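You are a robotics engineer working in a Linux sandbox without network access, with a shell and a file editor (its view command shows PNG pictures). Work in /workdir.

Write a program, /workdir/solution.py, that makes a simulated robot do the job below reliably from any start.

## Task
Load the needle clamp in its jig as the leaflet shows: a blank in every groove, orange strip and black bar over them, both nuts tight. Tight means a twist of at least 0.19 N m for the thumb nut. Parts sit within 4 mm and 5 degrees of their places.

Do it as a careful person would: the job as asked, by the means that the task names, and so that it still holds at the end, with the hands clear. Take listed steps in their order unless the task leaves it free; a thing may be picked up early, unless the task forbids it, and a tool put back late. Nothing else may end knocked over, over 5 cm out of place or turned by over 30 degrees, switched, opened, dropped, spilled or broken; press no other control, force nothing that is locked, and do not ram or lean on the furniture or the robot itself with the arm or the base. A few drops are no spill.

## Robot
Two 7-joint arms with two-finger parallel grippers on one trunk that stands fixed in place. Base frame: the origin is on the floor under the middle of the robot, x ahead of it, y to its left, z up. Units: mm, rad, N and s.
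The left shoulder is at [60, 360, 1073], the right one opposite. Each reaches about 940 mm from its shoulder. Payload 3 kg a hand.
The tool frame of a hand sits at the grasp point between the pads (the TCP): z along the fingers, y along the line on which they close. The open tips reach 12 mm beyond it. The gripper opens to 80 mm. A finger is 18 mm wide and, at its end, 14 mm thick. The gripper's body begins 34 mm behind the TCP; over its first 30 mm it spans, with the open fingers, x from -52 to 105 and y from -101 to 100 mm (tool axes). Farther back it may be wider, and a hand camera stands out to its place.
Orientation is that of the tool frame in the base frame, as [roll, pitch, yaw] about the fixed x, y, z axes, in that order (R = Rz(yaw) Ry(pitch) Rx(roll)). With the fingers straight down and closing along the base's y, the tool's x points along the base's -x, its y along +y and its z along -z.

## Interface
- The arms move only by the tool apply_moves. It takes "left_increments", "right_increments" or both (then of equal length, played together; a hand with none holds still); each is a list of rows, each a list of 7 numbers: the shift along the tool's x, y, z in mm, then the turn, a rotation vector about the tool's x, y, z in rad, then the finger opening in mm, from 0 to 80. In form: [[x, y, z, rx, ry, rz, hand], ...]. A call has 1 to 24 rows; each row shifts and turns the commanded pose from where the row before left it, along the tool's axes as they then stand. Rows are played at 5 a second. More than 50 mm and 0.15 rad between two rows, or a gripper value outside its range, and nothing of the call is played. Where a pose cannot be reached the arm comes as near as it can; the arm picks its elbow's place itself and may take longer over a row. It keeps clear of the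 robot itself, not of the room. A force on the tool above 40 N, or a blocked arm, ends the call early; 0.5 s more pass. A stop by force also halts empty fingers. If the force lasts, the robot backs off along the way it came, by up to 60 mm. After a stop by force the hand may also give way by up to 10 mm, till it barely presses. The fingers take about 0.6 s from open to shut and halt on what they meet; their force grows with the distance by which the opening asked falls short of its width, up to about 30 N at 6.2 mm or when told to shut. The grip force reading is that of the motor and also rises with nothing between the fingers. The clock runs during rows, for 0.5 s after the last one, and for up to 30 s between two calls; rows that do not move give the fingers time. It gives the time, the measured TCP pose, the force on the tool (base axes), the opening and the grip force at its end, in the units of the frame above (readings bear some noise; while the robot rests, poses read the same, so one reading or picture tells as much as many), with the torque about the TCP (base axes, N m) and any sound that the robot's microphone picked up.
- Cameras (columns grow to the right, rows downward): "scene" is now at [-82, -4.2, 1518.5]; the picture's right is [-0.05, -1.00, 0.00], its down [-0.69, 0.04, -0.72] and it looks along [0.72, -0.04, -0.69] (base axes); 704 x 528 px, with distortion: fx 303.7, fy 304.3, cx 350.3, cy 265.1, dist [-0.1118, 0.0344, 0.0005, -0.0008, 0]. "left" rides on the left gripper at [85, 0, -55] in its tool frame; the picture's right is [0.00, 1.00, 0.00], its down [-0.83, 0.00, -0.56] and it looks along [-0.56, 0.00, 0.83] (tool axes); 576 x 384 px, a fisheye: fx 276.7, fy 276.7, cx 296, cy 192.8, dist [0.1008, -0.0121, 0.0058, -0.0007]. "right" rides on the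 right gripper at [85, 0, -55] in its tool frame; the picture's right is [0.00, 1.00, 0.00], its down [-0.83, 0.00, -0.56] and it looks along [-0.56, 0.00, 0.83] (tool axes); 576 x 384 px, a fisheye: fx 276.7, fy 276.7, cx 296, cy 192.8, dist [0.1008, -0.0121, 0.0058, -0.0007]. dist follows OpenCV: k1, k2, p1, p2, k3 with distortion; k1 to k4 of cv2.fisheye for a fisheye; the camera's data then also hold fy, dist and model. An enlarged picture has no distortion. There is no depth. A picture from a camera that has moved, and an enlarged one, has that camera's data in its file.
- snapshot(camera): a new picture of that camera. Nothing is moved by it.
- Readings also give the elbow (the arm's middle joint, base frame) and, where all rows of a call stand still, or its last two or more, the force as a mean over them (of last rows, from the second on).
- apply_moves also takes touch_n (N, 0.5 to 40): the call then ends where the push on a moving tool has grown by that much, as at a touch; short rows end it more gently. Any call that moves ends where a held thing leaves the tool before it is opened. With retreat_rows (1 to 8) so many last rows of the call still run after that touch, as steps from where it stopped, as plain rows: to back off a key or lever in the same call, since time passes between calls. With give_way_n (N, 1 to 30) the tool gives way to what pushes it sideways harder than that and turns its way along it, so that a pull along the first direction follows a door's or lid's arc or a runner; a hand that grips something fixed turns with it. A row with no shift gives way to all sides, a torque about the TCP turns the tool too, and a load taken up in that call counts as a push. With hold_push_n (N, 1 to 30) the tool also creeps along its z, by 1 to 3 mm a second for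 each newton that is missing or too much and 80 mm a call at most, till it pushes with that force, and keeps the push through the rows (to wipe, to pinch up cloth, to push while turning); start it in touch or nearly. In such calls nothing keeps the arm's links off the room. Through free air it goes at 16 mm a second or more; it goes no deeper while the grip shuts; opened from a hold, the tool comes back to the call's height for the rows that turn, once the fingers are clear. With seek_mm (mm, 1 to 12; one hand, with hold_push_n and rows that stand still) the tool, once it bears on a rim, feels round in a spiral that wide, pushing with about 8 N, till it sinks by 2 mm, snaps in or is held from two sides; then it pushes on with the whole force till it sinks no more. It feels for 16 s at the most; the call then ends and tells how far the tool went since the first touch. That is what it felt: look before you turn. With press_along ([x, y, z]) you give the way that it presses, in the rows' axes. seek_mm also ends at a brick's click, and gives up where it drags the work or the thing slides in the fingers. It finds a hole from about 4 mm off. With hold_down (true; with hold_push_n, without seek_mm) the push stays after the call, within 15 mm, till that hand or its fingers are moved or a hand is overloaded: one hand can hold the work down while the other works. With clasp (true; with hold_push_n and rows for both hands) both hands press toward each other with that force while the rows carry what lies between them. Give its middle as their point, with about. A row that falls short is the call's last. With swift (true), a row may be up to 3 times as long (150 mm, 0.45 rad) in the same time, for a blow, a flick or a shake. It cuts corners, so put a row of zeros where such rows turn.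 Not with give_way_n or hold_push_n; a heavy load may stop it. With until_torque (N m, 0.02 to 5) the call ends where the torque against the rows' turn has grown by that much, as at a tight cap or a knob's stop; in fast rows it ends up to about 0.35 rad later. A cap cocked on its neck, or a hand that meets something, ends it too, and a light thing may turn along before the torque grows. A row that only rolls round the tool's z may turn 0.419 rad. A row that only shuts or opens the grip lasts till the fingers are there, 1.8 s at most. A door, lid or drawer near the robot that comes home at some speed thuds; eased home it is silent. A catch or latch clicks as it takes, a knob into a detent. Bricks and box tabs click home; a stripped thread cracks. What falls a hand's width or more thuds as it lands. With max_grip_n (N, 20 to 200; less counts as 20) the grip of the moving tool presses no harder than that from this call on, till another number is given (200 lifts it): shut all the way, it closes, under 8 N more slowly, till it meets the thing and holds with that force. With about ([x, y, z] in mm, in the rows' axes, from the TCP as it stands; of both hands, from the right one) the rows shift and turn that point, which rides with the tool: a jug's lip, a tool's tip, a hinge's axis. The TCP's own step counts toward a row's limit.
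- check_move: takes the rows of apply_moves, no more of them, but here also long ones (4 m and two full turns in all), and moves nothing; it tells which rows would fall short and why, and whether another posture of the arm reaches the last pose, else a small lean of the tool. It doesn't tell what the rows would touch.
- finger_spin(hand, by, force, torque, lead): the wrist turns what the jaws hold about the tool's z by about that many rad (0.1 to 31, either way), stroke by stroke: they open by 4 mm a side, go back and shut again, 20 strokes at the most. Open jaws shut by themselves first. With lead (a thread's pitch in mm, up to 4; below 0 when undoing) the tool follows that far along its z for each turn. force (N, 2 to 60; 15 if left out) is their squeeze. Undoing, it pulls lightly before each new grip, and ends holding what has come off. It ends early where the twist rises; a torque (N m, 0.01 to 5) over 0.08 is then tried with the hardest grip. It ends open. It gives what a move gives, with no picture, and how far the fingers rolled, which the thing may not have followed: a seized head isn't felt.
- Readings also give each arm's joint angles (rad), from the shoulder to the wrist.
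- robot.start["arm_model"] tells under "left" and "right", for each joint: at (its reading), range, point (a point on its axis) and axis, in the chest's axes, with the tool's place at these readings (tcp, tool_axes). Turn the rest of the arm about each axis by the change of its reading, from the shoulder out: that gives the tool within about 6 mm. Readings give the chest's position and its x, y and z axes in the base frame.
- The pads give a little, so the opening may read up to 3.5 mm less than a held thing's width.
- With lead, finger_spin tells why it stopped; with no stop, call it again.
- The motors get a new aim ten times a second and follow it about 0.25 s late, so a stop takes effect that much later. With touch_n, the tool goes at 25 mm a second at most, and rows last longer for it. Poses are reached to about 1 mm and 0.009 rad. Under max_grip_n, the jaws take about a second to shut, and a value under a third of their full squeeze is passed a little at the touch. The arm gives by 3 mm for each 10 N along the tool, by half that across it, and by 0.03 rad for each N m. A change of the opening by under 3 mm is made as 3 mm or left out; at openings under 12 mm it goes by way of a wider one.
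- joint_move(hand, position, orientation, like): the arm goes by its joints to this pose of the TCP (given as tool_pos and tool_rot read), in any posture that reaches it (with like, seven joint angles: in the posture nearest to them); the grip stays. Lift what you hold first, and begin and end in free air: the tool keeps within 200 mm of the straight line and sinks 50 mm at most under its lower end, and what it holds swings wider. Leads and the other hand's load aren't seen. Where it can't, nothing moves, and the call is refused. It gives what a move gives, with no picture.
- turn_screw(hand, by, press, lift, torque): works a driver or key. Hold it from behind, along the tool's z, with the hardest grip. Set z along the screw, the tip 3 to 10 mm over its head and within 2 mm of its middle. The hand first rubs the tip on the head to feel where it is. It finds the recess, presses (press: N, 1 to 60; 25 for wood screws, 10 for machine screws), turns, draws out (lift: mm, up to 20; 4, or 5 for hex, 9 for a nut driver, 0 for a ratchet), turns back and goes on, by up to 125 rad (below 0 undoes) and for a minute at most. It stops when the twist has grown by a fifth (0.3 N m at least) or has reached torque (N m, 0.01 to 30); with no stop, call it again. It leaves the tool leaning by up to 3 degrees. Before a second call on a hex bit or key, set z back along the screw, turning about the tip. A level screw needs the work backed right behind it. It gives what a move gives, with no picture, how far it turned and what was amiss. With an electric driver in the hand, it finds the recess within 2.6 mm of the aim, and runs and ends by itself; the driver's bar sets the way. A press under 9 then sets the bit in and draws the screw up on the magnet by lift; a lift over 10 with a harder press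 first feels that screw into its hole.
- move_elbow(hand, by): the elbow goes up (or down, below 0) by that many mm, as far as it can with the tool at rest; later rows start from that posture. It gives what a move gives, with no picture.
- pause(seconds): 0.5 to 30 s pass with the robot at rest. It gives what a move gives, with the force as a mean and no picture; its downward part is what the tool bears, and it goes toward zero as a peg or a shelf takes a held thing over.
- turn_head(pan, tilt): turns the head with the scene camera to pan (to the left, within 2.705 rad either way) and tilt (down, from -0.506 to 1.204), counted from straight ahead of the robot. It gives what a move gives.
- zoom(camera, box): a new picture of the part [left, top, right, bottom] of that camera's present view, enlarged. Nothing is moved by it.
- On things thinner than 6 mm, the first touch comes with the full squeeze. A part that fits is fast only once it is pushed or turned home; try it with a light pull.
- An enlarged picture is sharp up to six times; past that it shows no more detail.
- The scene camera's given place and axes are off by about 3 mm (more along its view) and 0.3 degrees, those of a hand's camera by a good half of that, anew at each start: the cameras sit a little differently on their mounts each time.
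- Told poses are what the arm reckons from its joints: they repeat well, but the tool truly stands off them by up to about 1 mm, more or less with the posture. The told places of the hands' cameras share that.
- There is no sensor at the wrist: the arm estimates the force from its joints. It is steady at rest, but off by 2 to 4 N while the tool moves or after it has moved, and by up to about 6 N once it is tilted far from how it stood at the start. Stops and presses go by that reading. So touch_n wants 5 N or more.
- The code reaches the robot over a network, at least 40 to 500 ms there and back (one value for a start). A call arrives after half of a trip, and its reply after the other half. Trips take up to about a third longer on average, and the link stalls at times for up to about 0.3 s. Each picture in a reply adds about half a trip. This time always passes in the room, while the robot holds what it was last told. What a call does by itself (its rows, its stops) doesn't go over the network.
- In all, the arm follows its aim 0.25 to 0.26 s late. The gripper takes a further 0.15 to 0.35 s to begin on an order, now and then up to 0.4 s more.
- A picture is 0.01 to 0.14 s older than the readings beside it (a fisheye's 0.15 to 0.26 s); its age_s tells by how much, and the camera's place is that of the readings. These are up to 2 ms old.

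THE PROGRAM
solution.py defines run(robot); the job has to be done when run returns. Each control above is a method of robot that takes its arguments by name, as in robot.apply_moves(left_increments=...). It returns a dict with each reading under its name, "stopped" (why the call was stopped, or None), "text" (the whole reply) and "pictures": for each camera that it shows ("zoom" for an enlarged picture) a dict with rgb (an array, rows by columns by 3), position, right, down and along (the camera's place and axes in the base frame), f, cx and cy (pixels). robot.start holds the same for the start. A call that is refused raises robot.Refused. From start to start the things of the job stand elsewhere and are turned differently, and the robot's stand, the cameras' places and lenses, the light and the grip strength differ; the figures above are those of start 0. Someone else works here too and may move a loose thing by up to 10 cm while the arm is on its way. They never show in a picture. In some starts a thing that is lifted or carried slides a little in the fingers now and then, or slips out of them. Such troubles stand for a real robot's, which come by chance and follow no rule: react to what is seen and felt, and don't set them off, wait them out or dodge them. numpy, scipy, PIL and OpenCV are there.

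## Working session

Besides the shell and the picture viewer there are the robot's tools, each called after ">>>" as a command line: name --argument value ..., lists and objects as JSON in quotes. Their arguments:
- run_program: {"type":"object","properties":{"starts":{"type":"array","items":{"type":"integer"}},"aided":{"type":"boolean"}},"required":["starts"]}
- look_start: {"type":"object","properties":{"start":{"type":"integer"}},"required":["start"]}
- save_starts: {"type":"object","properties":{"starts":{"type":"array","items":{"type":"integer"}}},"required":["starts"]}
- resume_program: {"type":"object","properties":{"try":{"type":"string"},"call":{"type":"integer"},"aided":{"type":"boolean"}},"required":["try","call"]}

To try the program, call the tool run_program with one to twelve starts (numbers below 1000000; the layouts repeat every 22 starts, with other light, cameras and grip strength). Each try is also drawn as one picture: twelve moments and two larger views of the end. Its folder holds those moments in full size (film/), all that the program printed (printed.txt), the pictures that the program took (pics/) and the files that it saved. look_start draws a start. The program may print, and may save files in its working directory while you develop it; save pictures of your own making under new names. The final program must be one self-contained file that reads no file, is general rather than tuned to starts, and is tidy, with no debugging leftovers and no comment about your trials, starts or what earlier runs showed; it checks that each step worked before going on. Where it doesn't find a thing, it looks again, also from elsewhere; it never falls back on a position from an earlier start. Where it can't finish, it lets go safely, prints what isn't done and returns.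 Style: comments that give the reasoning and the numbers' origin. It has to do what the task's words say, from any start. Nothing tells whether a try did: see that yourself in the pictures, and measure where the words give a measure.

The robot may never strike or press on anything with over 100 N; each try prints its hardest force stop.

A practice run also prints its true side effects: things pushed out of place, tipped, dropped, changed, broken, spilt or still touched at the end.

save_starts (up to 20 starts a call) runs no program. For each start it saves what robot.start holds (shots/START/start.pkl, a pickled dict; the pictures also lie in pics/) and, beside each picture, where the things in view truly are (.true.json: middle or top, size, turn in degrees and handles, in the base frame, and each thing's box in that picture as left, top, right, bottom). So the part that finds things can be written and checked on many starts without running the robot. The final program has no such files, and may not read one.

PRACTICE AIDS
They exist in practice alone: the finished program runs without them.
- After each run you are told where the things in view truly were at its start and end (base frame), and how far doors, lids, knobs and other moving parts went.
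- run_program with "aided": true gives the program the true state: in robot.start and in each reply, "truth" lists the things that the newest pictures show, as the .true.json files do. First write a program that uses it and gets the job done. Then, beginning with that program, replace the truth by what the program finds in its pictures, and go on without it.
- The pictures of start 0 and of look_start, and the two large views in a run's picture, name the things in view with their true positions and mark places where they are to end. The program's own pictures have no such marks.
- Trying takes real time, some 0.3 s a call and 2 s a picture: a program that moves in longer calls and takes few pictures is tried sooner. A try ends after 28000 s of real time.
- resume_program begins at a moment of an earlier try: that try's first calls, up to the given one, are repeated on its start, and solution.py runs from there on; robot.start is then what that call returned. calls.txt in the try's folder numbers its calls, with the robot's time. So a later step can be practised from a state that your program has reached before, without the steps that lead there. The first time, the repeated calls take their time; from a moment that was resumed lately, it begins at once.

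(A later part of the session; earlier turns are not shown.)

>>> run_program --starts '[176,177,178,179,180,181,182,183]' --aided true

```text
start 176: the program ran to its end; ended at 743 s after 314 calls; force stops 0; side effects: none; picture: runs/038_start176/film.png
truly, at the start (base frame, mm): grooved clamp jaw middle [639.0, -316.0, 761.0], turned -78.0 degrees; needle blank middle [709.0, 307.0, 762.0], turned -90.0 degrees; needle blank middle [710.0, 289.0, 762.0], turned -90.0 degrees; needle blank middle [711.0, 271.0, 762.0], turned -90.0 degrees; needle blank middle [708.0, 253.0, 762.0], turned -90.0 degrees; needle blank middle [709.0, 235.0, 762.0], turned -90.0 degrees; needle blank middle [710.0, 217.0, 762.0], turned -90.0 degrees; needle blank middle [708.0, 199.0, 762.0], turned -90.0 degrees; needle blank middle [709.0, 181.0, 762.0], turned -90.0 degrees; needle blank middle [710.0, 163.0, 762.0], turned -90.0 degrees; needle blank middle [708.0, 145.0, 762.0], turned -90.0 degrees; pressure strip middle [748.0, -381.0, 763.0], turned -95.0 degrees; clamp bar middle [807.0, -386.0, 765.0], turned -95.0 degrees; thumb nut middle [877.0, -288.0, 746.0], turned -110.0 degrees; thumb nut middle [899.0, -339.0, 746.0], turned -83.0 degrees; blank pallet middle [709.0, 226.0, 752.0], turned -90.0 degrees
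truly, at the end (base frame, mm): grooved clamp jaw middle [816.0, -50.0, 771.0], turned -90.0 degrees; needle blank middle [777.0, -131.0, 764.0], turned -91.0 degrees; needle blank middle [778.0, -113.0, 764.0], turned -90.0 degrees; needle blank middle [777.0, -95.0, 764.0], turned -90.0 degrees; needle blank middle [776.0, -77.0, 764.0], turned -90.0 degrees; needle blank middle [777.0, -59.0, 764.0], turned -90.0 degrees; needle blank middle [778.0, -41.0, 764.0], turned -90.0 degrees; needle blank middle [777.0, -23.0, 764.0], turned -91.0 degrees; needle blank middle [778.0, -5.0, 764.0], turned -90.0 degrees; needle blank middle [777.0, 13.0, 764.0], turned 90.0 degrees; needle blank middle [778.0, 31.0, 764.0], turned -90.0 degrees; pressure strip middle [807.0, -51.0, 768.0], turned -90.0 degrees; clamp bar middle [807.0, -386.0, 765.0], turned -95.0 degrees; thumb nut middle [877.0, -288.0, 746.0], turned -110.0 degrees; thumb nut middle [899.0, -339.0, 746.0], turned -83.0 degrees; blank pallet middle [709.0, 225.0, 752.0], turned -90.0 degrees
#0 drops {}
#166 bad lay 8 11.0
#173 Mishap: the blank doesn't lie in its groove.
#191 Mishap: there is no room to take the next blank.
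#207 Mishap: there is no room to take the next blank.
#256 Mishap: a groove is without its blank.
#314 Not done: [].

start 177: the program ran to its end; ended at 631 s after 287 calls; force stops 0; side effects: none; picture: runs/038_start177/film.png
truly, at the start (base frame, mm): grooved clamp jaw middle [623.0, -386.0, 761.0], turned -93.0 degrees; needle blank middle [672.0, 339.0, 762.0], turned -64.0 degrees; needle blank middle [681.0, 323.0, 762.0], turned -64.0 degrees; needle blank middle [690.0, 307.0, 762.0], turned -64.0 degrees; needle blank middle [696.0, 290.0, 762.0], turned -64.0 degrees; needle blank middle [705.0, 275.0, 762.0], turned -64.0 degrees; needle blank middle [714.0, 259.0, 762.0], turned -64.0 degrees; needle blank middle [720.0, 242.0, 762.0], turned -64.0 degrees; needle blank middle [729.0, 226.0, 762.0], turned -64.0 degrees; needle blank middle [738.0, 211.0, 762.0], turned -64.0 degrees; needle blank middle [744.0, 194.0, 762.0], turned -64.0 degrees; pressure strip middle [718.0, -319.0, 763.0], turned -85.0 degrees; clamp bar middle [778.0, -314.0, 765.0], turned -85.0 degrees; thumb nut middle [851.0, -274.0, 746.0], turned -97.0 degrees; thumb nut middle [907.0, -269.0, 746.0], turned -80.0 degrees; strip rest middle [748.0, -317.0, 750.0], turned -85.0 degrees
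truly, at the end (base frame, mm): grooved clamp jaw middle [816.0, -50.0, 771.0], turned -90.0 degrees; needle blank middle [777.0, -131.0, 764.0], turned -90.0 degrees; needle blank middle [776.0, -113.0, 764.0], turned 90.0 degrees; needle blank middle [777.0, -95.0, 764.0], turned -90.0 degrees; needle blank middle [776.0, -77.0, 764.0], turned -90.0 degrees; needle blank middle [776.0, -59.0, 764.0], turned -90.0 degrees; needle blank middle [776.0, -41.0, 764.0], turned -90.0 degrees; needle blank middle [777.0, -23.0, 764.0], turned -90.0 degrees; needle blank middle [778.0, -5.0, 764.0], turned -90.0 degrees; needle blank middle [777.0, 13.0, 764.0], turned -90.0 degrees; needle blank middle [776.0, 31.0, 764.0], turned -90.0 degrees; pressure strip middle [808.0, -50.0, 768.0], turned -90.0 degrees; clamp bar middle [778.0, -314.0, 765.0], turned -85.0 degrees; thumb nut middle [851.0, -274.0, 746.0], turned -97.0 degrees; thumb nut middle [907.0, -269.0, 746.0], turned -80.0 degrees; blank pallet middle [709.0, 266.0, 752.0], turned -64.0 degrees
#0 drops {'blank': (1, 0.78)}
#71 dropped blank near [ 774. -109.  825.]
#72 Mishap: the blank slipped out of the left hand.
#144 bad lay 4 11.0
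#151 Mishap: the blank doesn't lie in its groove.
#287 Not done: [].

start 178: the program ran to its end; ended at 1145 s after 442 calls; force stops 0; side effects: none; picture: runs/038_start178/film.png
truly, at the start (base frame, mm): grooved clamp jaw middle [613.0, -396.0, 761.0], turned -79.0 degrees; needle blank middle [799.0, 318.0, 762.0], turned -88.0 degrees; needle blank middle [800.0, 300.0, 762.0], turned -88.0 degrees; needle blank middle [802.0, 282.0, 762.0], turned -88.0 degrees; needle blank middle [801.0, 264.0, 762.0], turned -88.0 degrees; needle blank middle [802.0, 246.0, 762.0], turned -88.0 degrees; needle blank middle [804.0, 228.0, 762.0], turned -88.0 degrees; needle blank middle [803.0, 210.0, 762.0], turned -88.0 degrees; needle blank middle [805.0, 192.0, 762.0], turned -88.0 degrees; needle blank middle [806.0, 174.0, 762.0], turned -88.0 degrees; needle blank middle [805.0, 156.0, 762.0], turned -88.0 degrees; pressure strip middle [734.0, -316.0, 763.0], turned -94.0 degrees; clamp bar middle [794.0, -320.0, 765.0], turned -94.0 degrees; thumb nut middle [904.0, -159.0, 746.0], turned -104.0 degrees; thumb nut middle [902.0, -345.0, 746.0], turned -92.0 degrees; strip rest middle [764.0, -318.0, 750.0], turned -94.0 degrees
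truly, at the end (base frame, mm): grooved clamp jaw middle [816.0, -50.0, 771.0], turned -90.0 degrees; needle blank middle [777.0, -131.0, 764.0], turned -90.0 degrees; needle blank middle [777.0, -113.0, 764.0], turned -90.0 degrees; needle blank middle [777.0, -95.0, 764.0], turned -90.0 degrees; needle blank middle [777.0, -77.0, 764.0], turned -90.0 degrees; needle blank middle [776.0, -59.0, 764.0], turned -90.0 degrees; needle blank middle [777.0, -41.0, 764.0], turned -90.0 degrees; needle blank middle [776.0, -23.0, 764.0], turned -90.0 degrees; needle blank middle [777.0, -5.0, 764.0], turned -90.0 degrees; needle blank middle [777.0, 13.0, 764.0], turned -90.0 degrees; needle blank middle [801.0, 123.0, 742.0], turned 94.0 degrees; pressure strip middle [734.0, -316.0, 763.0], turned -94.0 degrees; clamp bar middle [794.0, -320.0, 765.0], turned -94.0 degrees; thumb nut middle [904.0, -159.0, 746.0], turned -104.0 degrees; thumb nut middle [902.0, -345.0, 746.0], turned -92.0 degrees; strip rest middle [764.0, -318.0, 750.0], turned -94.0 degrees
#0 drops {'blank': (9, 0.49)}
#136 bad lay 6 7.0
#143 Mishap: the blank doesn't lie in its groove.
#182 dropped blank near [787.  63. 823.]
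#183 Mishap: the blank slipped out of the left hand.
#222 Mishap: there is no room to take the next blank.
#257 Mishap: there is no room to take the next blank.
#316 Mishap: there is no room to take the next blank.
#342 Mishap: there is no room to take the next blank.
#367 Mishap: there is no room to take the next blank.
#392 Mishap: there is no room to take the next blank.
#416 Mishap: there is no room to take the next blank.
#440 Mishap: there is no room to take the next blank.
#440 Stopped: there is no room to take the next blank.
#442 Not done: [9].

start 179: the program ran to its end; ended at 635 s after 287 calls; force stops 0; side effects: none; picture: runs/038_start179/film.png
truly, at the start (base frame, mm): grooved clamp jaw middle [599.0, -357.0, 761.0], turned -82.0 degrees; needle blank middle [632.0, 301.0, 762.0], turned -58.0 degrees; needle blank middle [643.0, 286.0, 762.0], turned -58.0 degrees; needle blank middle [653.0, 271.0, 762.0], turned -58.0 degrees; needle blank middle [661.0, 255.0, 762.0], turned -58.0 degrees; needle blank middle [672.0, 240.0, 762.0], turned -58.0 degrees; needle blank middle [682.0, 226.0, 762.0], turned -58.0 degrees; needle blank middle [690.0, 209.0, 762.0], turned -58.0 degrees; needle blank middle [700.0, 195.0, 762.0], turned -58.0 degrees; needle blank middle [711.0, 180.0, 762.0], turned -58.0 degrees; needle blank middle [719.0, 164.0, 762.0], turned -58.0 degrees; pressure strip middle [723.0, -358.0, 763.0], turned -92.0 degrees; clamp bar middle [783.0, -360.0, 765.0], turned -92.0 degrees; thumb nut middle [845.0, -298.0, 746.0], turned -90.0 degrees; thumb nut middle [892.0, -275.0, 746.0], turned -82.0 degrees; blank pallet middle [676.0, 233.0, 752.0], turned -58.0 degrees
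truly, at the end (base frame, mm): grooved clamp jaw middle [816.0, -50.0, 771.0], turned -90.0 degrees; needle blank middle [777.0, -131.0, 764.0], turned -91.0 degrees; needle blank middle [775.0, -113.0, 764.0], turned 89.0 degrees; needle blank middle [776.0, -95.0, 764.0], turned -90.0 degrees; needle blank middle [775.0, -77.0, 764.0], turned -90.0 degrees; needle blank middle [776.0, -59.0, 764.0], turned -90.0 degrees; needle blank middle [776.0, -41.0, 764.0], turned -90.0 degrees; needle blank middle [776.0, -23.0, 764.0], turned -91.0 degrees; needle blank middle [776.0, -5.0, 764.0], turned -90.0 degrees; needle blank middle [776.0, 12.0, 764.0], turned -90.0 degrees; needle blank middle [776.0, 30.0, 764.0], turned -90.0 degrees; pressure strip middle [807.0, -51.0, 768.0], turned -90.0 degrees; clamp bar middle [783.0, -360.0, 765.0], turned -92.0 degrees; thumb nut middle [845.0, -298.0, 746.0], turned -90.0 degrees; thumb nut middle [892.0, -275.0, 746.0], turned -82.0 degrees; blank pallet middle [677.0, 232.0, 752.0], turned -58.0 degrees
#0 drops {'blank': (1, 0.34)}
#74 dropped blank near [692. 129. 822.]
#75 Mishap: the blank slipped out of the left hand.
#171 bad lay 6 -7.0
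#222 Mishap: a groove is without its blank.
#287 Not done: [].

start 180: the program ran to its end; ended at 512 s after 242 calls; force stops 0; side effects: none; picture: runs/038_start180/film.png
truly, at the start (base frame, mm): grooved clamp jaw middle [632.0, -376.0, 761.0], turned -102.0 degrees; needle blank middle [753.0, 361.0, 762.0], turned -98.0 degrees; needle blank middle [751.0, 343.0, 762.0], turned -98.0 degrees; needle blank middle [750.0, 325.0, 762.0], turned -98.0 degrees; needle blank middle [745.0, 307.0, 762.0], turned -98.0 degrees; needle blank middle [743.0, 289.0, 762.0], turned -98.0 degrees; needle blank middle [742.0, 271.0, 762.0], turned -98.0 degrees; needle blank middle [737.0, 254.0, 762.0], turned -98.0 degrees; needle blank middle [736.0, 236.0, 762.0], turned -98.0 degrees; needle blank middle [734.0, 218.0, 762.0], turned -98.0 degrees; needle blank middle [730.0, 200.0, 762.0], turned -98.0 degrees; pressure strip middle [737.0, -356.0, 763.0], turned -86.0 degrees; clamp bar middle [797.0, -352.0, 765.0], turned -86.0 degrees; thumb nut middle [929.0, -276.0, 746.0], turned -104.0 degrees; thumb nut middle [879.0, -311.0, 746.0], turned -79.0 degrees; strip rest middle [767.0, -354.0, 750.0], turned -86.0 degrees
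truly, at the end (base frame, mm): grooved clamp jaw middle [816.0, -50.0, 771.0], turned -90.0 degrees; needle blank middle [777.0, -131.0, 764.0], turned 90.0 degrees; needle blank middle [776.0, -113.0, 764.0], turned 90.0 degrees; needle blank middle [777.0, -95.0, 764.0], turned -90.0 degrees; needle blank middle [778.0, -77.0, 764.0], turned -91.0 degrees; needle blank middle [777.0, -59.0, 764.0], turned -91.0 degrees; needle blank middle [776.0, -42.0, 764.0], turned 90.0 degrees; needle blank middle [775.0, -23.0, 764.0], turned -90.0 degrees; needle blank middle [778.0, -5.0, 764.0], turned 90.0 degrees; needle blank middle [777.0, 12.0, 764.0], turned 90.0 degrees; needle blank middle [777.0, 31.0, 764.0], turned -90.0 degrees; pressure strip middle [808.0, -50.0, 768.0], turned -90.0 degrees; clamp bar middle [797.0, -352.0, 765.0], turned -86.0 degrees; thumb nut middle [929.0, -276.0, 746.0], turned -104.0 degrees; thumb nut middle [879.0, -311.0, 746.0], turned -79.0 degrees; blank pallet middle [742.0, 281.0, 752.0], turned -98.0 degrees
#0 drops {}
#131 bad lay 6 14.0
#182 Mishap: a groove is without its blank.
#242 Not done: [].

start 181: the program ran to its end; ended at 716 s after 294 calls; force stops 0; side effects: none; picture: runs/038_start181/film.png
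truly, at the start (base frame, mm): grooved clamp jaw middle [643.0, -288.0, 761.0], turned -91.0 degrees; needle blank middle [639.0, 316.0, 762.0], turned -58.0 degrees; needle blank middle [649.0, 301.0, 762.0], turned -58.0 degrees; needle blank middle [660.0, 287.0, 762.0], turned -58.0 degrees; needle blank middle [668.0, 270.0, 762.0], turned -58.0 degrees; needle blank middle [678.0, 255.0, 762.0], turned -58.0 degrees; needle blank middle [689.0, 241.0, 762.0], turned -58.0 degrees; needle blank middle [696.0, 224.0, 762.0], turned -58.0 degrees; needle blank middle [707.0, 210.0, 762.0], turned -58.0 degrees; needle blank middle [717.0, 195.0, 762.0], turned -58.0 degrees; needle blank middle [725.0, 179.0, 762.0], turned -58.0 degrees; pressure strip middle [735.0, -354.0, 763.0], turned -77.0 degrees; clamp bar middle [794.0, -341.0, 765.0], turned -77.0 degrees; thumb nut middle [904.0, -280.0, 746.0], turned -64.0 degrees; thumb nut middle [925.0, -372.0, 746.0], turned -78.0 degrees; blank pallet middle [683.0, 248.0, 752.0], turned -58.0 degrees
truly, at the end (base frame, mm): grooved clamp jaw middle [816.0, -50.0, 771.0], turned -90.0 degrees; needle blank middle [777.0, -131.0, 764.0], turned -90.0 degrees; needle blank middle [777.0, -113.0, 764.0], turned -90.0 degrees; needle blank middle [777.0, -95.0, 764.0], turned -90.0 degrees; needle blank middle [777.0, -77.0, 764.0], turned -90.0 degrees; needle blank middle [778.0, -59.0, 764.0], turned -90.0 degrees; needle blank middle [775.0, -41.0, 764.0], turned -90.0 degrees; needle blank middle [777.0, 31.0, 764.0], turned -90.0 degrees; needle blank middle [776.0, -23.0, 764.0], turned -90.0 degrees; needle blank middle [777.0, -6.0, 764.0], turned 90.0 degrees; needle blank middle [776.0, 13.0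, 764.0], turned -90.0 degrees; pressure strip middle [807.0, -51.0, 768.0], turned -90.0 degrees; clamp bar middle [794.0, -341.0, 765.0], turned -77.0 degrees; thumb nut middle [904.0, -280.0, 746.0], turned -64.0 degrees; thumb nut middle [925.0, -372.0, 746.0], turned -78.0 degrees; blank pallet middle [683.0, 247.0, 752.0], turned -58.0 degrees
#0 drops {'blank': (7, 0.6)}
#107 bad lay 4 14.0
#114 Mishap: the blank doesn't lie in its groove.
#173 dropped blank near [766.  20. 822.]
#174 Mishap: the blank slipped out of the left hand.
#294 Not done: [].

start 182: the program ran to its end; ended at 45 s after 21 calls; force stops 0; side effects: none; picture: runs/038_start182/film.png
truly, at the start (base frame, mm): grooved clamp jaw middle [654.0, -393.0, 761.0], turned -86.0 degrees; needle blank middle [800.0, 351.0, 762.0], turned -107.0 degrees; needle blank middle [796.0, 334.0, 762.0], turned -107.0 degrees; needle blank middle [792.0, 316.0, 762.0], turned -107.0 degrees; needle blank middle [785.0, 299.0, 762.0], turned -107.0 degrees; needle blank middle [781.0, 282.0, 762.0], turned -107.0 degrees; needle blank middle [776.0, 264.0, 762.0], turned -107.0 degrees; needle blank middle [769.0, 248.0, 762.0], turned -107.0 degrees; needle blank middle [765.0, 230.0, 762.0], turned -107.0 degrees; needle blank middle [761.0, 213.0, 762.0], turned -107.0 degrees; needle blank middle [754.0, 196.0, 762.0], turned -107.0 degrees; pressure strip middle [756.0, -337.0, 763.0], turned -91.0 degrees; clamp bar middle [815.0, -338.0, 765.0], turned -91.0 degrees; thumb nut middle [936.0, -271.0, 746.0], turned -96.0 degrees; thumb nut middle [910.0, -333.0, 746.0], turned -93.0 degrees; blank pallet middle [778.0, 273.0, 752.0], turned -107.0 degrees
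truly, at the end (base frame, mm): grooved clamp jaw middle [654.0, -393.0, 761.0], turned -86.0 degrees; needle blank middle [800.0, 351.0, 762.0], turned -107.0 degrees; needle blank middle [796.0, 334.0, 762.0], turned -107.0 degrees; needle blank middle [792.0, 316.0, 762.0], turned -107.0 degrees; needle blank middle [785.0, 299.0, 762.0], turned -107.0 degrees; needle blank middle [781.0, 282.0, 762.0], turned -107.0 degrees; needle blank middle [776.0, 264.0, 762.0], turned -107.0 degrees; needle blank middle [769.0, 248.0, 762.0], turned -107.0 degrees; needle blank middle [765.0, 230.0, 762.0], turned -107.0 degrees; needle blank middle [761.0, 213.0, 762.0], turned -107.0 degrees; needle blank middle [754.0, 196.0, 762.0], turned -107.0 degrees; pressure strip middle [756.0, -337.0, 763.0], turned -91.0 degrees; clamp bar middle [815.0, -338.0, 765.0], turned -91.0 degrees; thumb nut middle [936.0, -271.0, 746.0], turned -96.0 degrees; thumb nut middle [910.0, -333.0, 746.0], turned -93.0 degrees; strip rest middle [785.0, -337.0, 750.0], turned -91.0 degrees
#0 drops {'blank': (8, 0.57)}
#19 Stopped: the jig is nowhere to be seen.
#21 Not done: [0, 1, 2, 3, 4, 5, 6, 7, 8, 9].

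start 183: the program ran to its end; ended at 714 s after 312 calls; force stops 0; side effects: none; picture: runs/038_start183/film.png
truly, at the start (base frame, mm): grooved clamp jaw middle [649.0, -374.0, 761.0], turned -89.0 degrees; needle blank middle [667.0, 305.0, 762.0], turned -67.0 degrees; needle blank middle [675.0, 289.0, 762.0], turned -67.0 degrees; needle blank middle [683.0, 273.0, 762.0], turned -67.0 degrees; needle blank middle [688.0, 255.0, 762.0], turned -67.0 degrees; needle blank middle [696.0, 239.0, 762.0], turned -67.0 degrees; needle blank middle [704.0, 223.0, 762.0], turned -67.0 degrees; needle blank middle [709.0, 206.0, 762.0], turned -67.0 degrees; needle blank middle [717.0, 189.0, 762.0], turned -67.0 degrees; needle blank middle [725.0, 173.0, 762.0], turned -67.0 degrees; needle blank middle [730.0, 156.0, 762.0], turned -67.0 degrees; pressure strip middle [749.0, -347.0, 763.0], turned -96.0 degrees; clamp bar middle [809.0, -353.0, 765.0], turned -96.0 degrees; thumb nut middle [922.0, -210.0, 746.0], turned -94.0 degrees; thumb nut middle [916.0, -329.0, 746.0], turned -91.0 degrees; strip rest middle [779.0, -350.0, 750.0], turned -96.0 degrees
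truly, at the end (base frame, mm): grooved clamp jaw middle [816.0, -50.0, 771.0], turned -90.0 degrees; needle blank middle [775.0, -131.0, 764.0], turned -90.0 degrees; needle blank middle [775.0, -114.0, 764.0], turned -90.0 degrees; needle blank middle [775.0, -95.0, 764.0], turned -90.0 degrees; needle blank middle [776.0, -78.0, 764.0], turned -90.0 degrees; needle blank middle [776.0, -59.0, 764.0], turned 90.0 degrees; needle blank middle [751.0, 124.0, 742.0], turned -72.0 degrees; needle blank middle [775.0, -41.0, 764.0], turned -90.0 degrees; needle blank middle [776.0, -23.0, 764.0], turned -90.0 degrees; needle blank middle [775.0, -5.0, 764.0], turned -90.0 degrees; needle blank middle [776.0, 13.0, 764.0], turned -90.0 degrees; pressure strip middle [749.0, -347.0, 763.0], turned -96.0 degrees; clamp bar middle [809.0, -353.0, 765.0], turned -96.0 degrees; thumb nut middle [922.0, -210.0, 746.0], turned -94.0 degrees; thumb nut middle [916.0, -329.0, 746.0], turned -91.0 degrees; blank pallet middle [700.0, 231.0, 752.0], turned -67.0 degrees
#0 drops {'blank': (6, 0.56)}
#88 bad lay 3 -7.0
#95 Mishap: the blank doesn't lie in its groove.
#153 dropped blank near [772.  36. 823.]
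#154 Mishap: the blank slipped out of the left hand.
#232 Mishap: there is no room to take the next blank.
#248 Mishap: there is no room to take the next blank.
#263 Mishap: there is no room to take the next blank.
#280 Mishap: there is no room to take the next blank.
#295 Mishap: there is no room to take the next blank.
#310 Mishap: there is no room to take the next blank.
#310 Stopped: there is no room to take the next blank.
#312 Not done: [9].
```

```bash
cd /workdir; ls; ls tries 2>/dev/null | tail -20; wc -l src/*.py; cat dev/lg.sh
```

```text
dev
ov.py
pics
runs
shots
solution.py
src
start0
  132 src/10_geometry.py
  219 src/20_vision.py
  196 src/30_parts.py
  108 src/40_spot.py
  194 src/50_arm.py
  557 src/60_bench.py
  561 src/70_job.py
 1967 total
#!/bin/bash
# lg.sh run from to : the log between two calls, without the bulk of the fits
awk -v a=$2 -v b=$3 '/^#[0-9]+ /{n=substr($1,2)+0} n>=a && n<=b' /workdir/runs/$1/log.txt | grep -v "${4:-fit NUT\|fit BLANK\|TRUTH\|gleams\|TEXT}" | sed 's/ q \[.*//; s/stopped in row/stop/; s/apply_ //' | cut -c1-${5:-150}
```

```bash
cd /workdir; cat src/10_geometry.py src/20_vision.py
```

```text
"""Load the needle clamp in its jig, in the leaflet's order.

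The grooved jaw goes into the jig's pocket with its red stop at the back, a blank into each of
its ten grooves, the orange strip and then the black bar over its two studs, and a thumb nut
onto each stud, which is turned tight.

Things are spotted by their colour in the hands' cameras and placed by fitting their edges.
Each is looked at again just before it is taken, and in its place after it is let go. A step
that goes wrong raises Mishap and is begun anew from what the pictures then show.
"""

import collections
import copy
import functools
import itertools

import cv2
import numpy as np
from scipy.optimize import linprog
from scipy.spatial import ConvexHull
from scipy.spatial.transform import Rotation

# ---------------------------------------------------------------------------
# Geometry. A pose is a 4 x 4 matrix; lengths are mm, angles rad.
# ---------------------------------------------------------------------------

X, Y, Z = np.eye(3)
DEG = np.pi / 180
inv = np.linalg.inv
norm = np.linalg.norm


def unit(v):
    return v / np.maximum(norm(v, axis=-1, keepdims=True), 1e-9)


def pose(place=(0, 0, 0), turn=(0, 0, 0)):
    """The pose with this place and this rotation vector."""
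    T = np.eye(4)
    T[:3, :3] = Rotation.from_rotvec(np.asarray(turn, float)).as_matrix()
    T[:3, 3] = place
    return T


def shift(x=0.0, y=0.0, z=0.0):
    return pose((x, y, z))


def turn(axis, angle):
    return pose(turn=np.asarray(axis) * angle)


def apply(T, points):
    return np.asarray(points, float) @ T[:3, :3].T + T[:3, 3]


def rotvec(T):
    return Rotation.from_matrix(T[:3, :3]).as_rotvec()


def placed(T, place):
    """T's orientation at another place."""
    T = T.copy()
    T[:3, 3] = place
    return T


def heading(T):
    return np.arctan2(T[1, 0], T[0, 0])


def tilt(T):
    return np.arccos(np.clip(T[2, 2], -1, 1))


def flat(place, yaw=0.0):
    """The pose of a thing that lies level."""
    return pose(place, Z * yaw)


def level(T):
    return flat(T[:3, 3], heading(T))


def raised(T, by):
    return shift(z=by) @ T


def unrolled(T, up=Z):
    """T, rolled about its x axis till its z axis points up as far as it can."""
    return T @ turn(X, np.arctan2(-T[:3, 1] @ up, T[:3, 2] @ up))


def wrap(angle, period=2 * np.pi):
    return (angle + period / 2) % period - period / 2


def span(limit, step):
    """Steps from -limit to limit, zero among them."""
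    n = int(round(limit / step))
    return np.arange(-n, n + 1) * step


def box(xs, ys, zs):
    return np.array(list(itertools.product(xs, ys, zs)), float)


def drum(x, y, radius, zs):
    """The corners of an upright, twelve-sided cylinder."""
    return np.array([(x + radius * np.cos(a), y + radius * np.sin(a), z)
                     for a in np.arange(12) * np.pi / 6 for z in zs])


def planes(corners):
    """The faces of a convex solid, as rows (outward normal, offset)."""
    return np.unique(np.round(ConvexHull(corners).equations, 6), axis=0)


def hidden(eye, points, solids, margin):
    """Which points lie behind one of the solids, each grown by the margin."""
    rays = points - eye
    out = np.zeros(len(points), bool)
    for faces in solids:
        gap = faces[:, :3] @ eye + faces[:, 3] - margin
        rate = rays @ faces[:, :3].T
        at = -gap / np.where(np.abs(rate) < 1e-9, 1e-9, rate)
        enter = np.where(rate <= -1e-9, at, 0).max(1)
        leave = np.where(rate > -1e-9, at, 1).min(1)
        out |= np.maximum(enter, 0) < np.minimum(leave, 1)
    return out


# ---------------------------------------------------------------------------
# Pictures, and fitting a part's edges to them.
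# ---------------------------------------------------------------------------

class View:
    """A picture with its camera. `fix` is the correction of the camera's told pose."""

    def __init__(self, picture, fix=np.eye(4)):
        self.rgb = np.asarray(picture["rgb"], np.float32)
        self.smooth = cv2.GaussianBlur(self.rgb, (0, 0), 0.8)
        axes = np.stack([picture[k] for k in ("right", "down", "along")], 1)
        self.T = pose(picture["position"], Rotation.from_matrix(axes).as_rotvec()) @ fix
        self.focal = np.array([picture["f"], picture.get("fy", picture["f"])])
        self.centre = np.array([picture["cx"], picture["cy"]])
        self.lens, self.dist = picture.get("model"), picture.get("dist")
        self.size = np.array(self.rgb.shape[1::-1])
        self.bright = np.percentile(self.smooth[::4, ::4], 90)
        self.screens = []  # (pose, solids) of whatever may stand in the way
        self.hand = None  # the pose of the hand that took it

    @property
    def eye(self):
        return self.T[:3, 3]

    def project(self, points):
        c = (np.asarray(points, float) - self.eye) @ self.T[:3, :3]
        k = self.dist
        if self.lens == "fisheye":
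            a = np.arctan2(norm(c[..., :2], axis=-1), c[..., 2])[..., None]
            a = np.minimum(a, 1.6)
            xy = unit(c[..., :2]) * a * np.polyval([k[3], k[2], k[1], k[0], 1], a * a)
        else:
            xy = c[..., :2] / np.maximum(c[..., 2:], 1e-3)
            if self.lens:
                r2 = np.minimum((xy ** 2).sum(-1, keepdims=True), 4)
                p = np.array([k[3], k[2]])
                xy = xy * (np.polyval([k[4], k[1], k[0], 1], r2) + 2 * (xy @ p)[..., None]) + p * r2
        return self.centre + self.focal * xy

    def inside(self, pixels, border=3):
        return ((pixels > border) & (pixels < self.size - 1 - border)).all(-1)

    def shows(self, points):
        """Which points are in the picture and not behind a screen."""
        ok = self.inside(self.project(points))
        for T, solids in self.screens:
            back = inv(T)
            ok[ok] = ~hidden(apply(back, self.eye), apply(back, points[ok]), solids, 0.7)
        return ok

    def sample(self, pixels):
        """The colours at a two-dimensional array of pixels."""
        return cv2.remap(self.smooth, pixels.astype(np.float32), None, cv2.INTER_LINEAR,
                         borderMode=cv2.BORDER_REPLICATE)


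def dotted(lines, step):
    """Points every `step` along polylines, with their directions."""
    points, along = [np.zeros((0, 3))], [np.zeros((0, 3))]
    for line in lines:
        line = np.asarray(line, float)
        for a, b in zip(line, line[1:]):
            n = max(1, int(round(norm(b - a) / step)))
            points.append(a + np.outer((np.arange(n) + 0.5) / n, b - a))
            along.append(np.tile(unit(b - a), (n, 1)))
    return np.vstack(points), np.vstack(along)


def ring(x, y, z, radius, n=24):
    # A fitted point is the middle of a chord, so the corners lie a little outside.
    a, radius = np.linspace(0, 2 * np.pi, n + 1), radius / np.cos(np.pi / n)
    return np.stack([x + radius * np.cos(a), y + radius * np.sin(a), np.full(n + 1, z)], 1)


def frame(xs, ys, z):
    return [(xs[i], ys[j], z) for i, j in ((0, 0), (1, 0), (1, 1), (0, 1), (0, 0))]


class Shape:
    """A part: the edges that show in pictures, and convex solids that hide them.

    `rods` (end, end, radius) are cylinders, whose outline depends on the eye.
    A long part's `ends` begin this far from its middle, along y.
    """

    def __init__(self, lines, solids, rods=(), step=2.0, ends=None):
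        self.points, self.along = dotted(lines, step)
        self.rods, self.step, self.ends = rods, step, ends
        self.corners = list(solids)
        self.solids = [planes(s) for s in solids]

    def joined(self, other, T):
        """This shape with the other one fixed to it at T."""
        both = Shape([], self.corners + [apply(T, c) for c in other.corners],
                     list(self.rods) + [(*apply(T, [a, b]), r) for a, b, r in other.rods],
                     self.step, self.ends)
        both.points = np.vstack([self.points, apply(T, other.points)])
        both.along = np.vstack([self.along, other.along @ T[:3, :3].T])
        return both

    def edges(self, eye):
        outline = []
        for a, b, radius in self.rods:
            a, b = np.array(a, float), np.array(b, float)
            axis = unit(b - a)
            to_eye = eye - a - axis * ((eye - a) @ axis)
            near = min(radius / max(norm(to_eye), 1e-6), 1.0)
            for side in (-1, 1):
                off = near * unit(to_eye) + side * np.sqrt(1 - near ** 2) * np.cross(axis, unit(to_eye))
                outline.append([a + radius * off, b + radius * off])
        points, along = dotted(outline, self.step)
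        points, along = np.vstack([self.points, points]), np.vstack([self.along, along])
        seen = self.visible(eye, points)
        return points[seen], along[seen]

    def visible(self, eye, points):
        # The solids are shrunk, so that an edge is not hidden by its own faces.
        return ~hidden(eye, points, self.solids, -0.15)

    def could_be(self, view, points, rate, colour, change):
        """Which changes of colour across the edge points could be this part's edges."""
        return True


def profiles(view, shape, T, reach):
    """The contrast across each visible edge point, out to `reach` mm either side.

    Gives the contrast by pixel of offset, the pixels a mm at each point, how each
    point's offset changes with a small move in the part's own axes, and the points.
    """
    points, along = shape.edges(apply(inv(T), view.eye))
    seen = view.shows(apply(T, points))
    points, along = points[seen], along[seen]
    if not len(points):
        return None
    here = apply(T, points)
    pixels = view.project(here)
    tangent = unit(view.project(apply(T, points + 0.1 * along)) - pixels)
    normal = tangent[:, ::-1] * (1, -1)
    rate = np.stack([10 * ((view.project(here + 0.1 * axis) - pixels) * normal).sum(1)
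                     for axis in T[:3, :3].T], 1)
    scale = norm(rate, axis=1)
    offsets = span(np.clip(reach * scale.max(), 3, 150) + 2, 1)
    grid = pixels[:, None] + offsets[:, None] * normal[:, None]
    colour = sum(view.sample(grid + k * tangent[:, None]) for k in (-3, -1.5, 0, 1.5, 3)) / 5
    # Contrast counts against the local brightness: the black bar on the dark jig matters too.
    change = np.gradient(colour, axis=1)
    contrast = norm(change, axis=2) / np.sqrt(colour.mean(2) + 15)
    contrast *= view.inside(grid, 1) & shape.could_be(view, points, rate, colour, change)
    return contrast, scale, np.hstack([rate, np.cross(points, rate)]), points


FAINT = 0.3  # contrast that grain alone stays under


def search(views, shape, T, moves, blur):
    """The pose, out of T and these small moves (rows of six), that puts most edges on contrast."""
    reach = norm(moves[:, :3], axis=1).max() + norm(moves[:, 3:], axis=1).max() * 125
    score = np.zeros(len(moves))
    for view in views:
        found = profiles(view, shape, T, reach)
        if found is None:
            continue
        contrast, scale, jacobian, _ = (a[::1 + len(a) // 500] for a in found)
        width = max(blur * np.median(scale), 1.0)
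        merit = cv2.dilate(contrast / (contrast + 3 * FAINT), np.ones((1, 2 * int(width) + 1)))
        merit = cv2.GaussianBlur(merit, (2 * int(2 * width) + 1, 1), width)
        last = merit.shape[1] - 1
        for row, slope in zip(merit, jacobian):
            score += row[np.clip(np.rint(moves @ slope + last / 2), 0, last).astype(int)]
    best = moves[np.argmax(score)]
    return T @ pose(best[:3], best[3:])


def grid_moves(**axes):
    """All combinations of steps along x, y, z and about them (rx, ry, rz); each is (limit, step)."""
    spans = [span(*axes[name]) if name in axes else [0.0] for name in ("x", "y", "z", "rx", "ry", "rz")]
    return np.array(list(itertools.product(*spans)))


def nearest_edges(view, shape, T, width):
    """For each edge point: how a move shifts it and how far off its edge shows, both in units of
    `width` mm, how plain that edge is, and which end of the part it tells of (-1, 1, or 0 for none)."""
    found = profiles(view, shape, T, 2 * width)
    if found is None:
        return np.zeros((0, 6)), np.zeros(0), np.zeros(0), np.zeros(0)
    contrast, scale, jacobian, points = found
    left, mid, right = contrast[:, :-2], contrast[:, 1:-1], contrast[:, 2:]
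    offset = np.arange(mid.shape[1]) - mid.shape[1] // 2 \
        + 0.5 * (right - left) / np.maximum(2 * mid - left - right, 1e-6)
    slack = np.maximum(width * scale, 1.2)[:, None]
    merit = np.where((mid > left) & (mid >= right) & (mid > FAINT),
                     mid / (mid + 3 * FAINT) / (1 + (offset / slack) ** 2) ** 2, 0)
    pick = np.arange(len(mid)), merit.argmax(1)
    crosswise = np.abs(jacobian[:, 1]) > 0.3 * scale
    end = np.sign(points[:, 1]) * (np.abs(points[:, 1]) > (shape.ends or np.inf)) * crosswise
    return jacobian / slack, np.where(merit[pick] > 0, (offset / slack)[pick], 9), merit[pick], end


def fit(views, shape, T, spread, reach=1.5):
    """Fit the shape's edges to the views, starting from T.

    `spread` is how far each of the six coordinates is expected to be off (0 holds it).
    Gives the pose and the share of the visible edge points that found their edge.
    """
    spread = np.maximum(spread, 1e-6)
    moved = np.zeros(6)
    for width in (reach, reach, 0.6 * reach, 0.6, 0.4, 0.3, 0.3):
        rows, gaps, merit, end = map(np.concatenate, zip(*[nearest_edges(v, shape, T, width) for v in views]))
        step = np.linalg.solve((rows.T * merit) @ rows + np.diag(spread ** -2.0),
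                               (rows.T * merit) @ gaps - moved / spread ** 2)
        T, moved = T @ pose(step[:3], step[3:]), moved + step
    hits = np.abs(gaps) < 1
    # Long edges and rows of teeth match just as well a tooth further on, so each end that is in
    # view has to match too. The ends are short and rounded, and get a tenth for free.
    shares = [hits[end == side].mean() + 0.1 for side in (-1, 1) if (end == side).sum() >= 15]
    return T, min(shares + [hits.sum() / max(len(hits), 30)])
```

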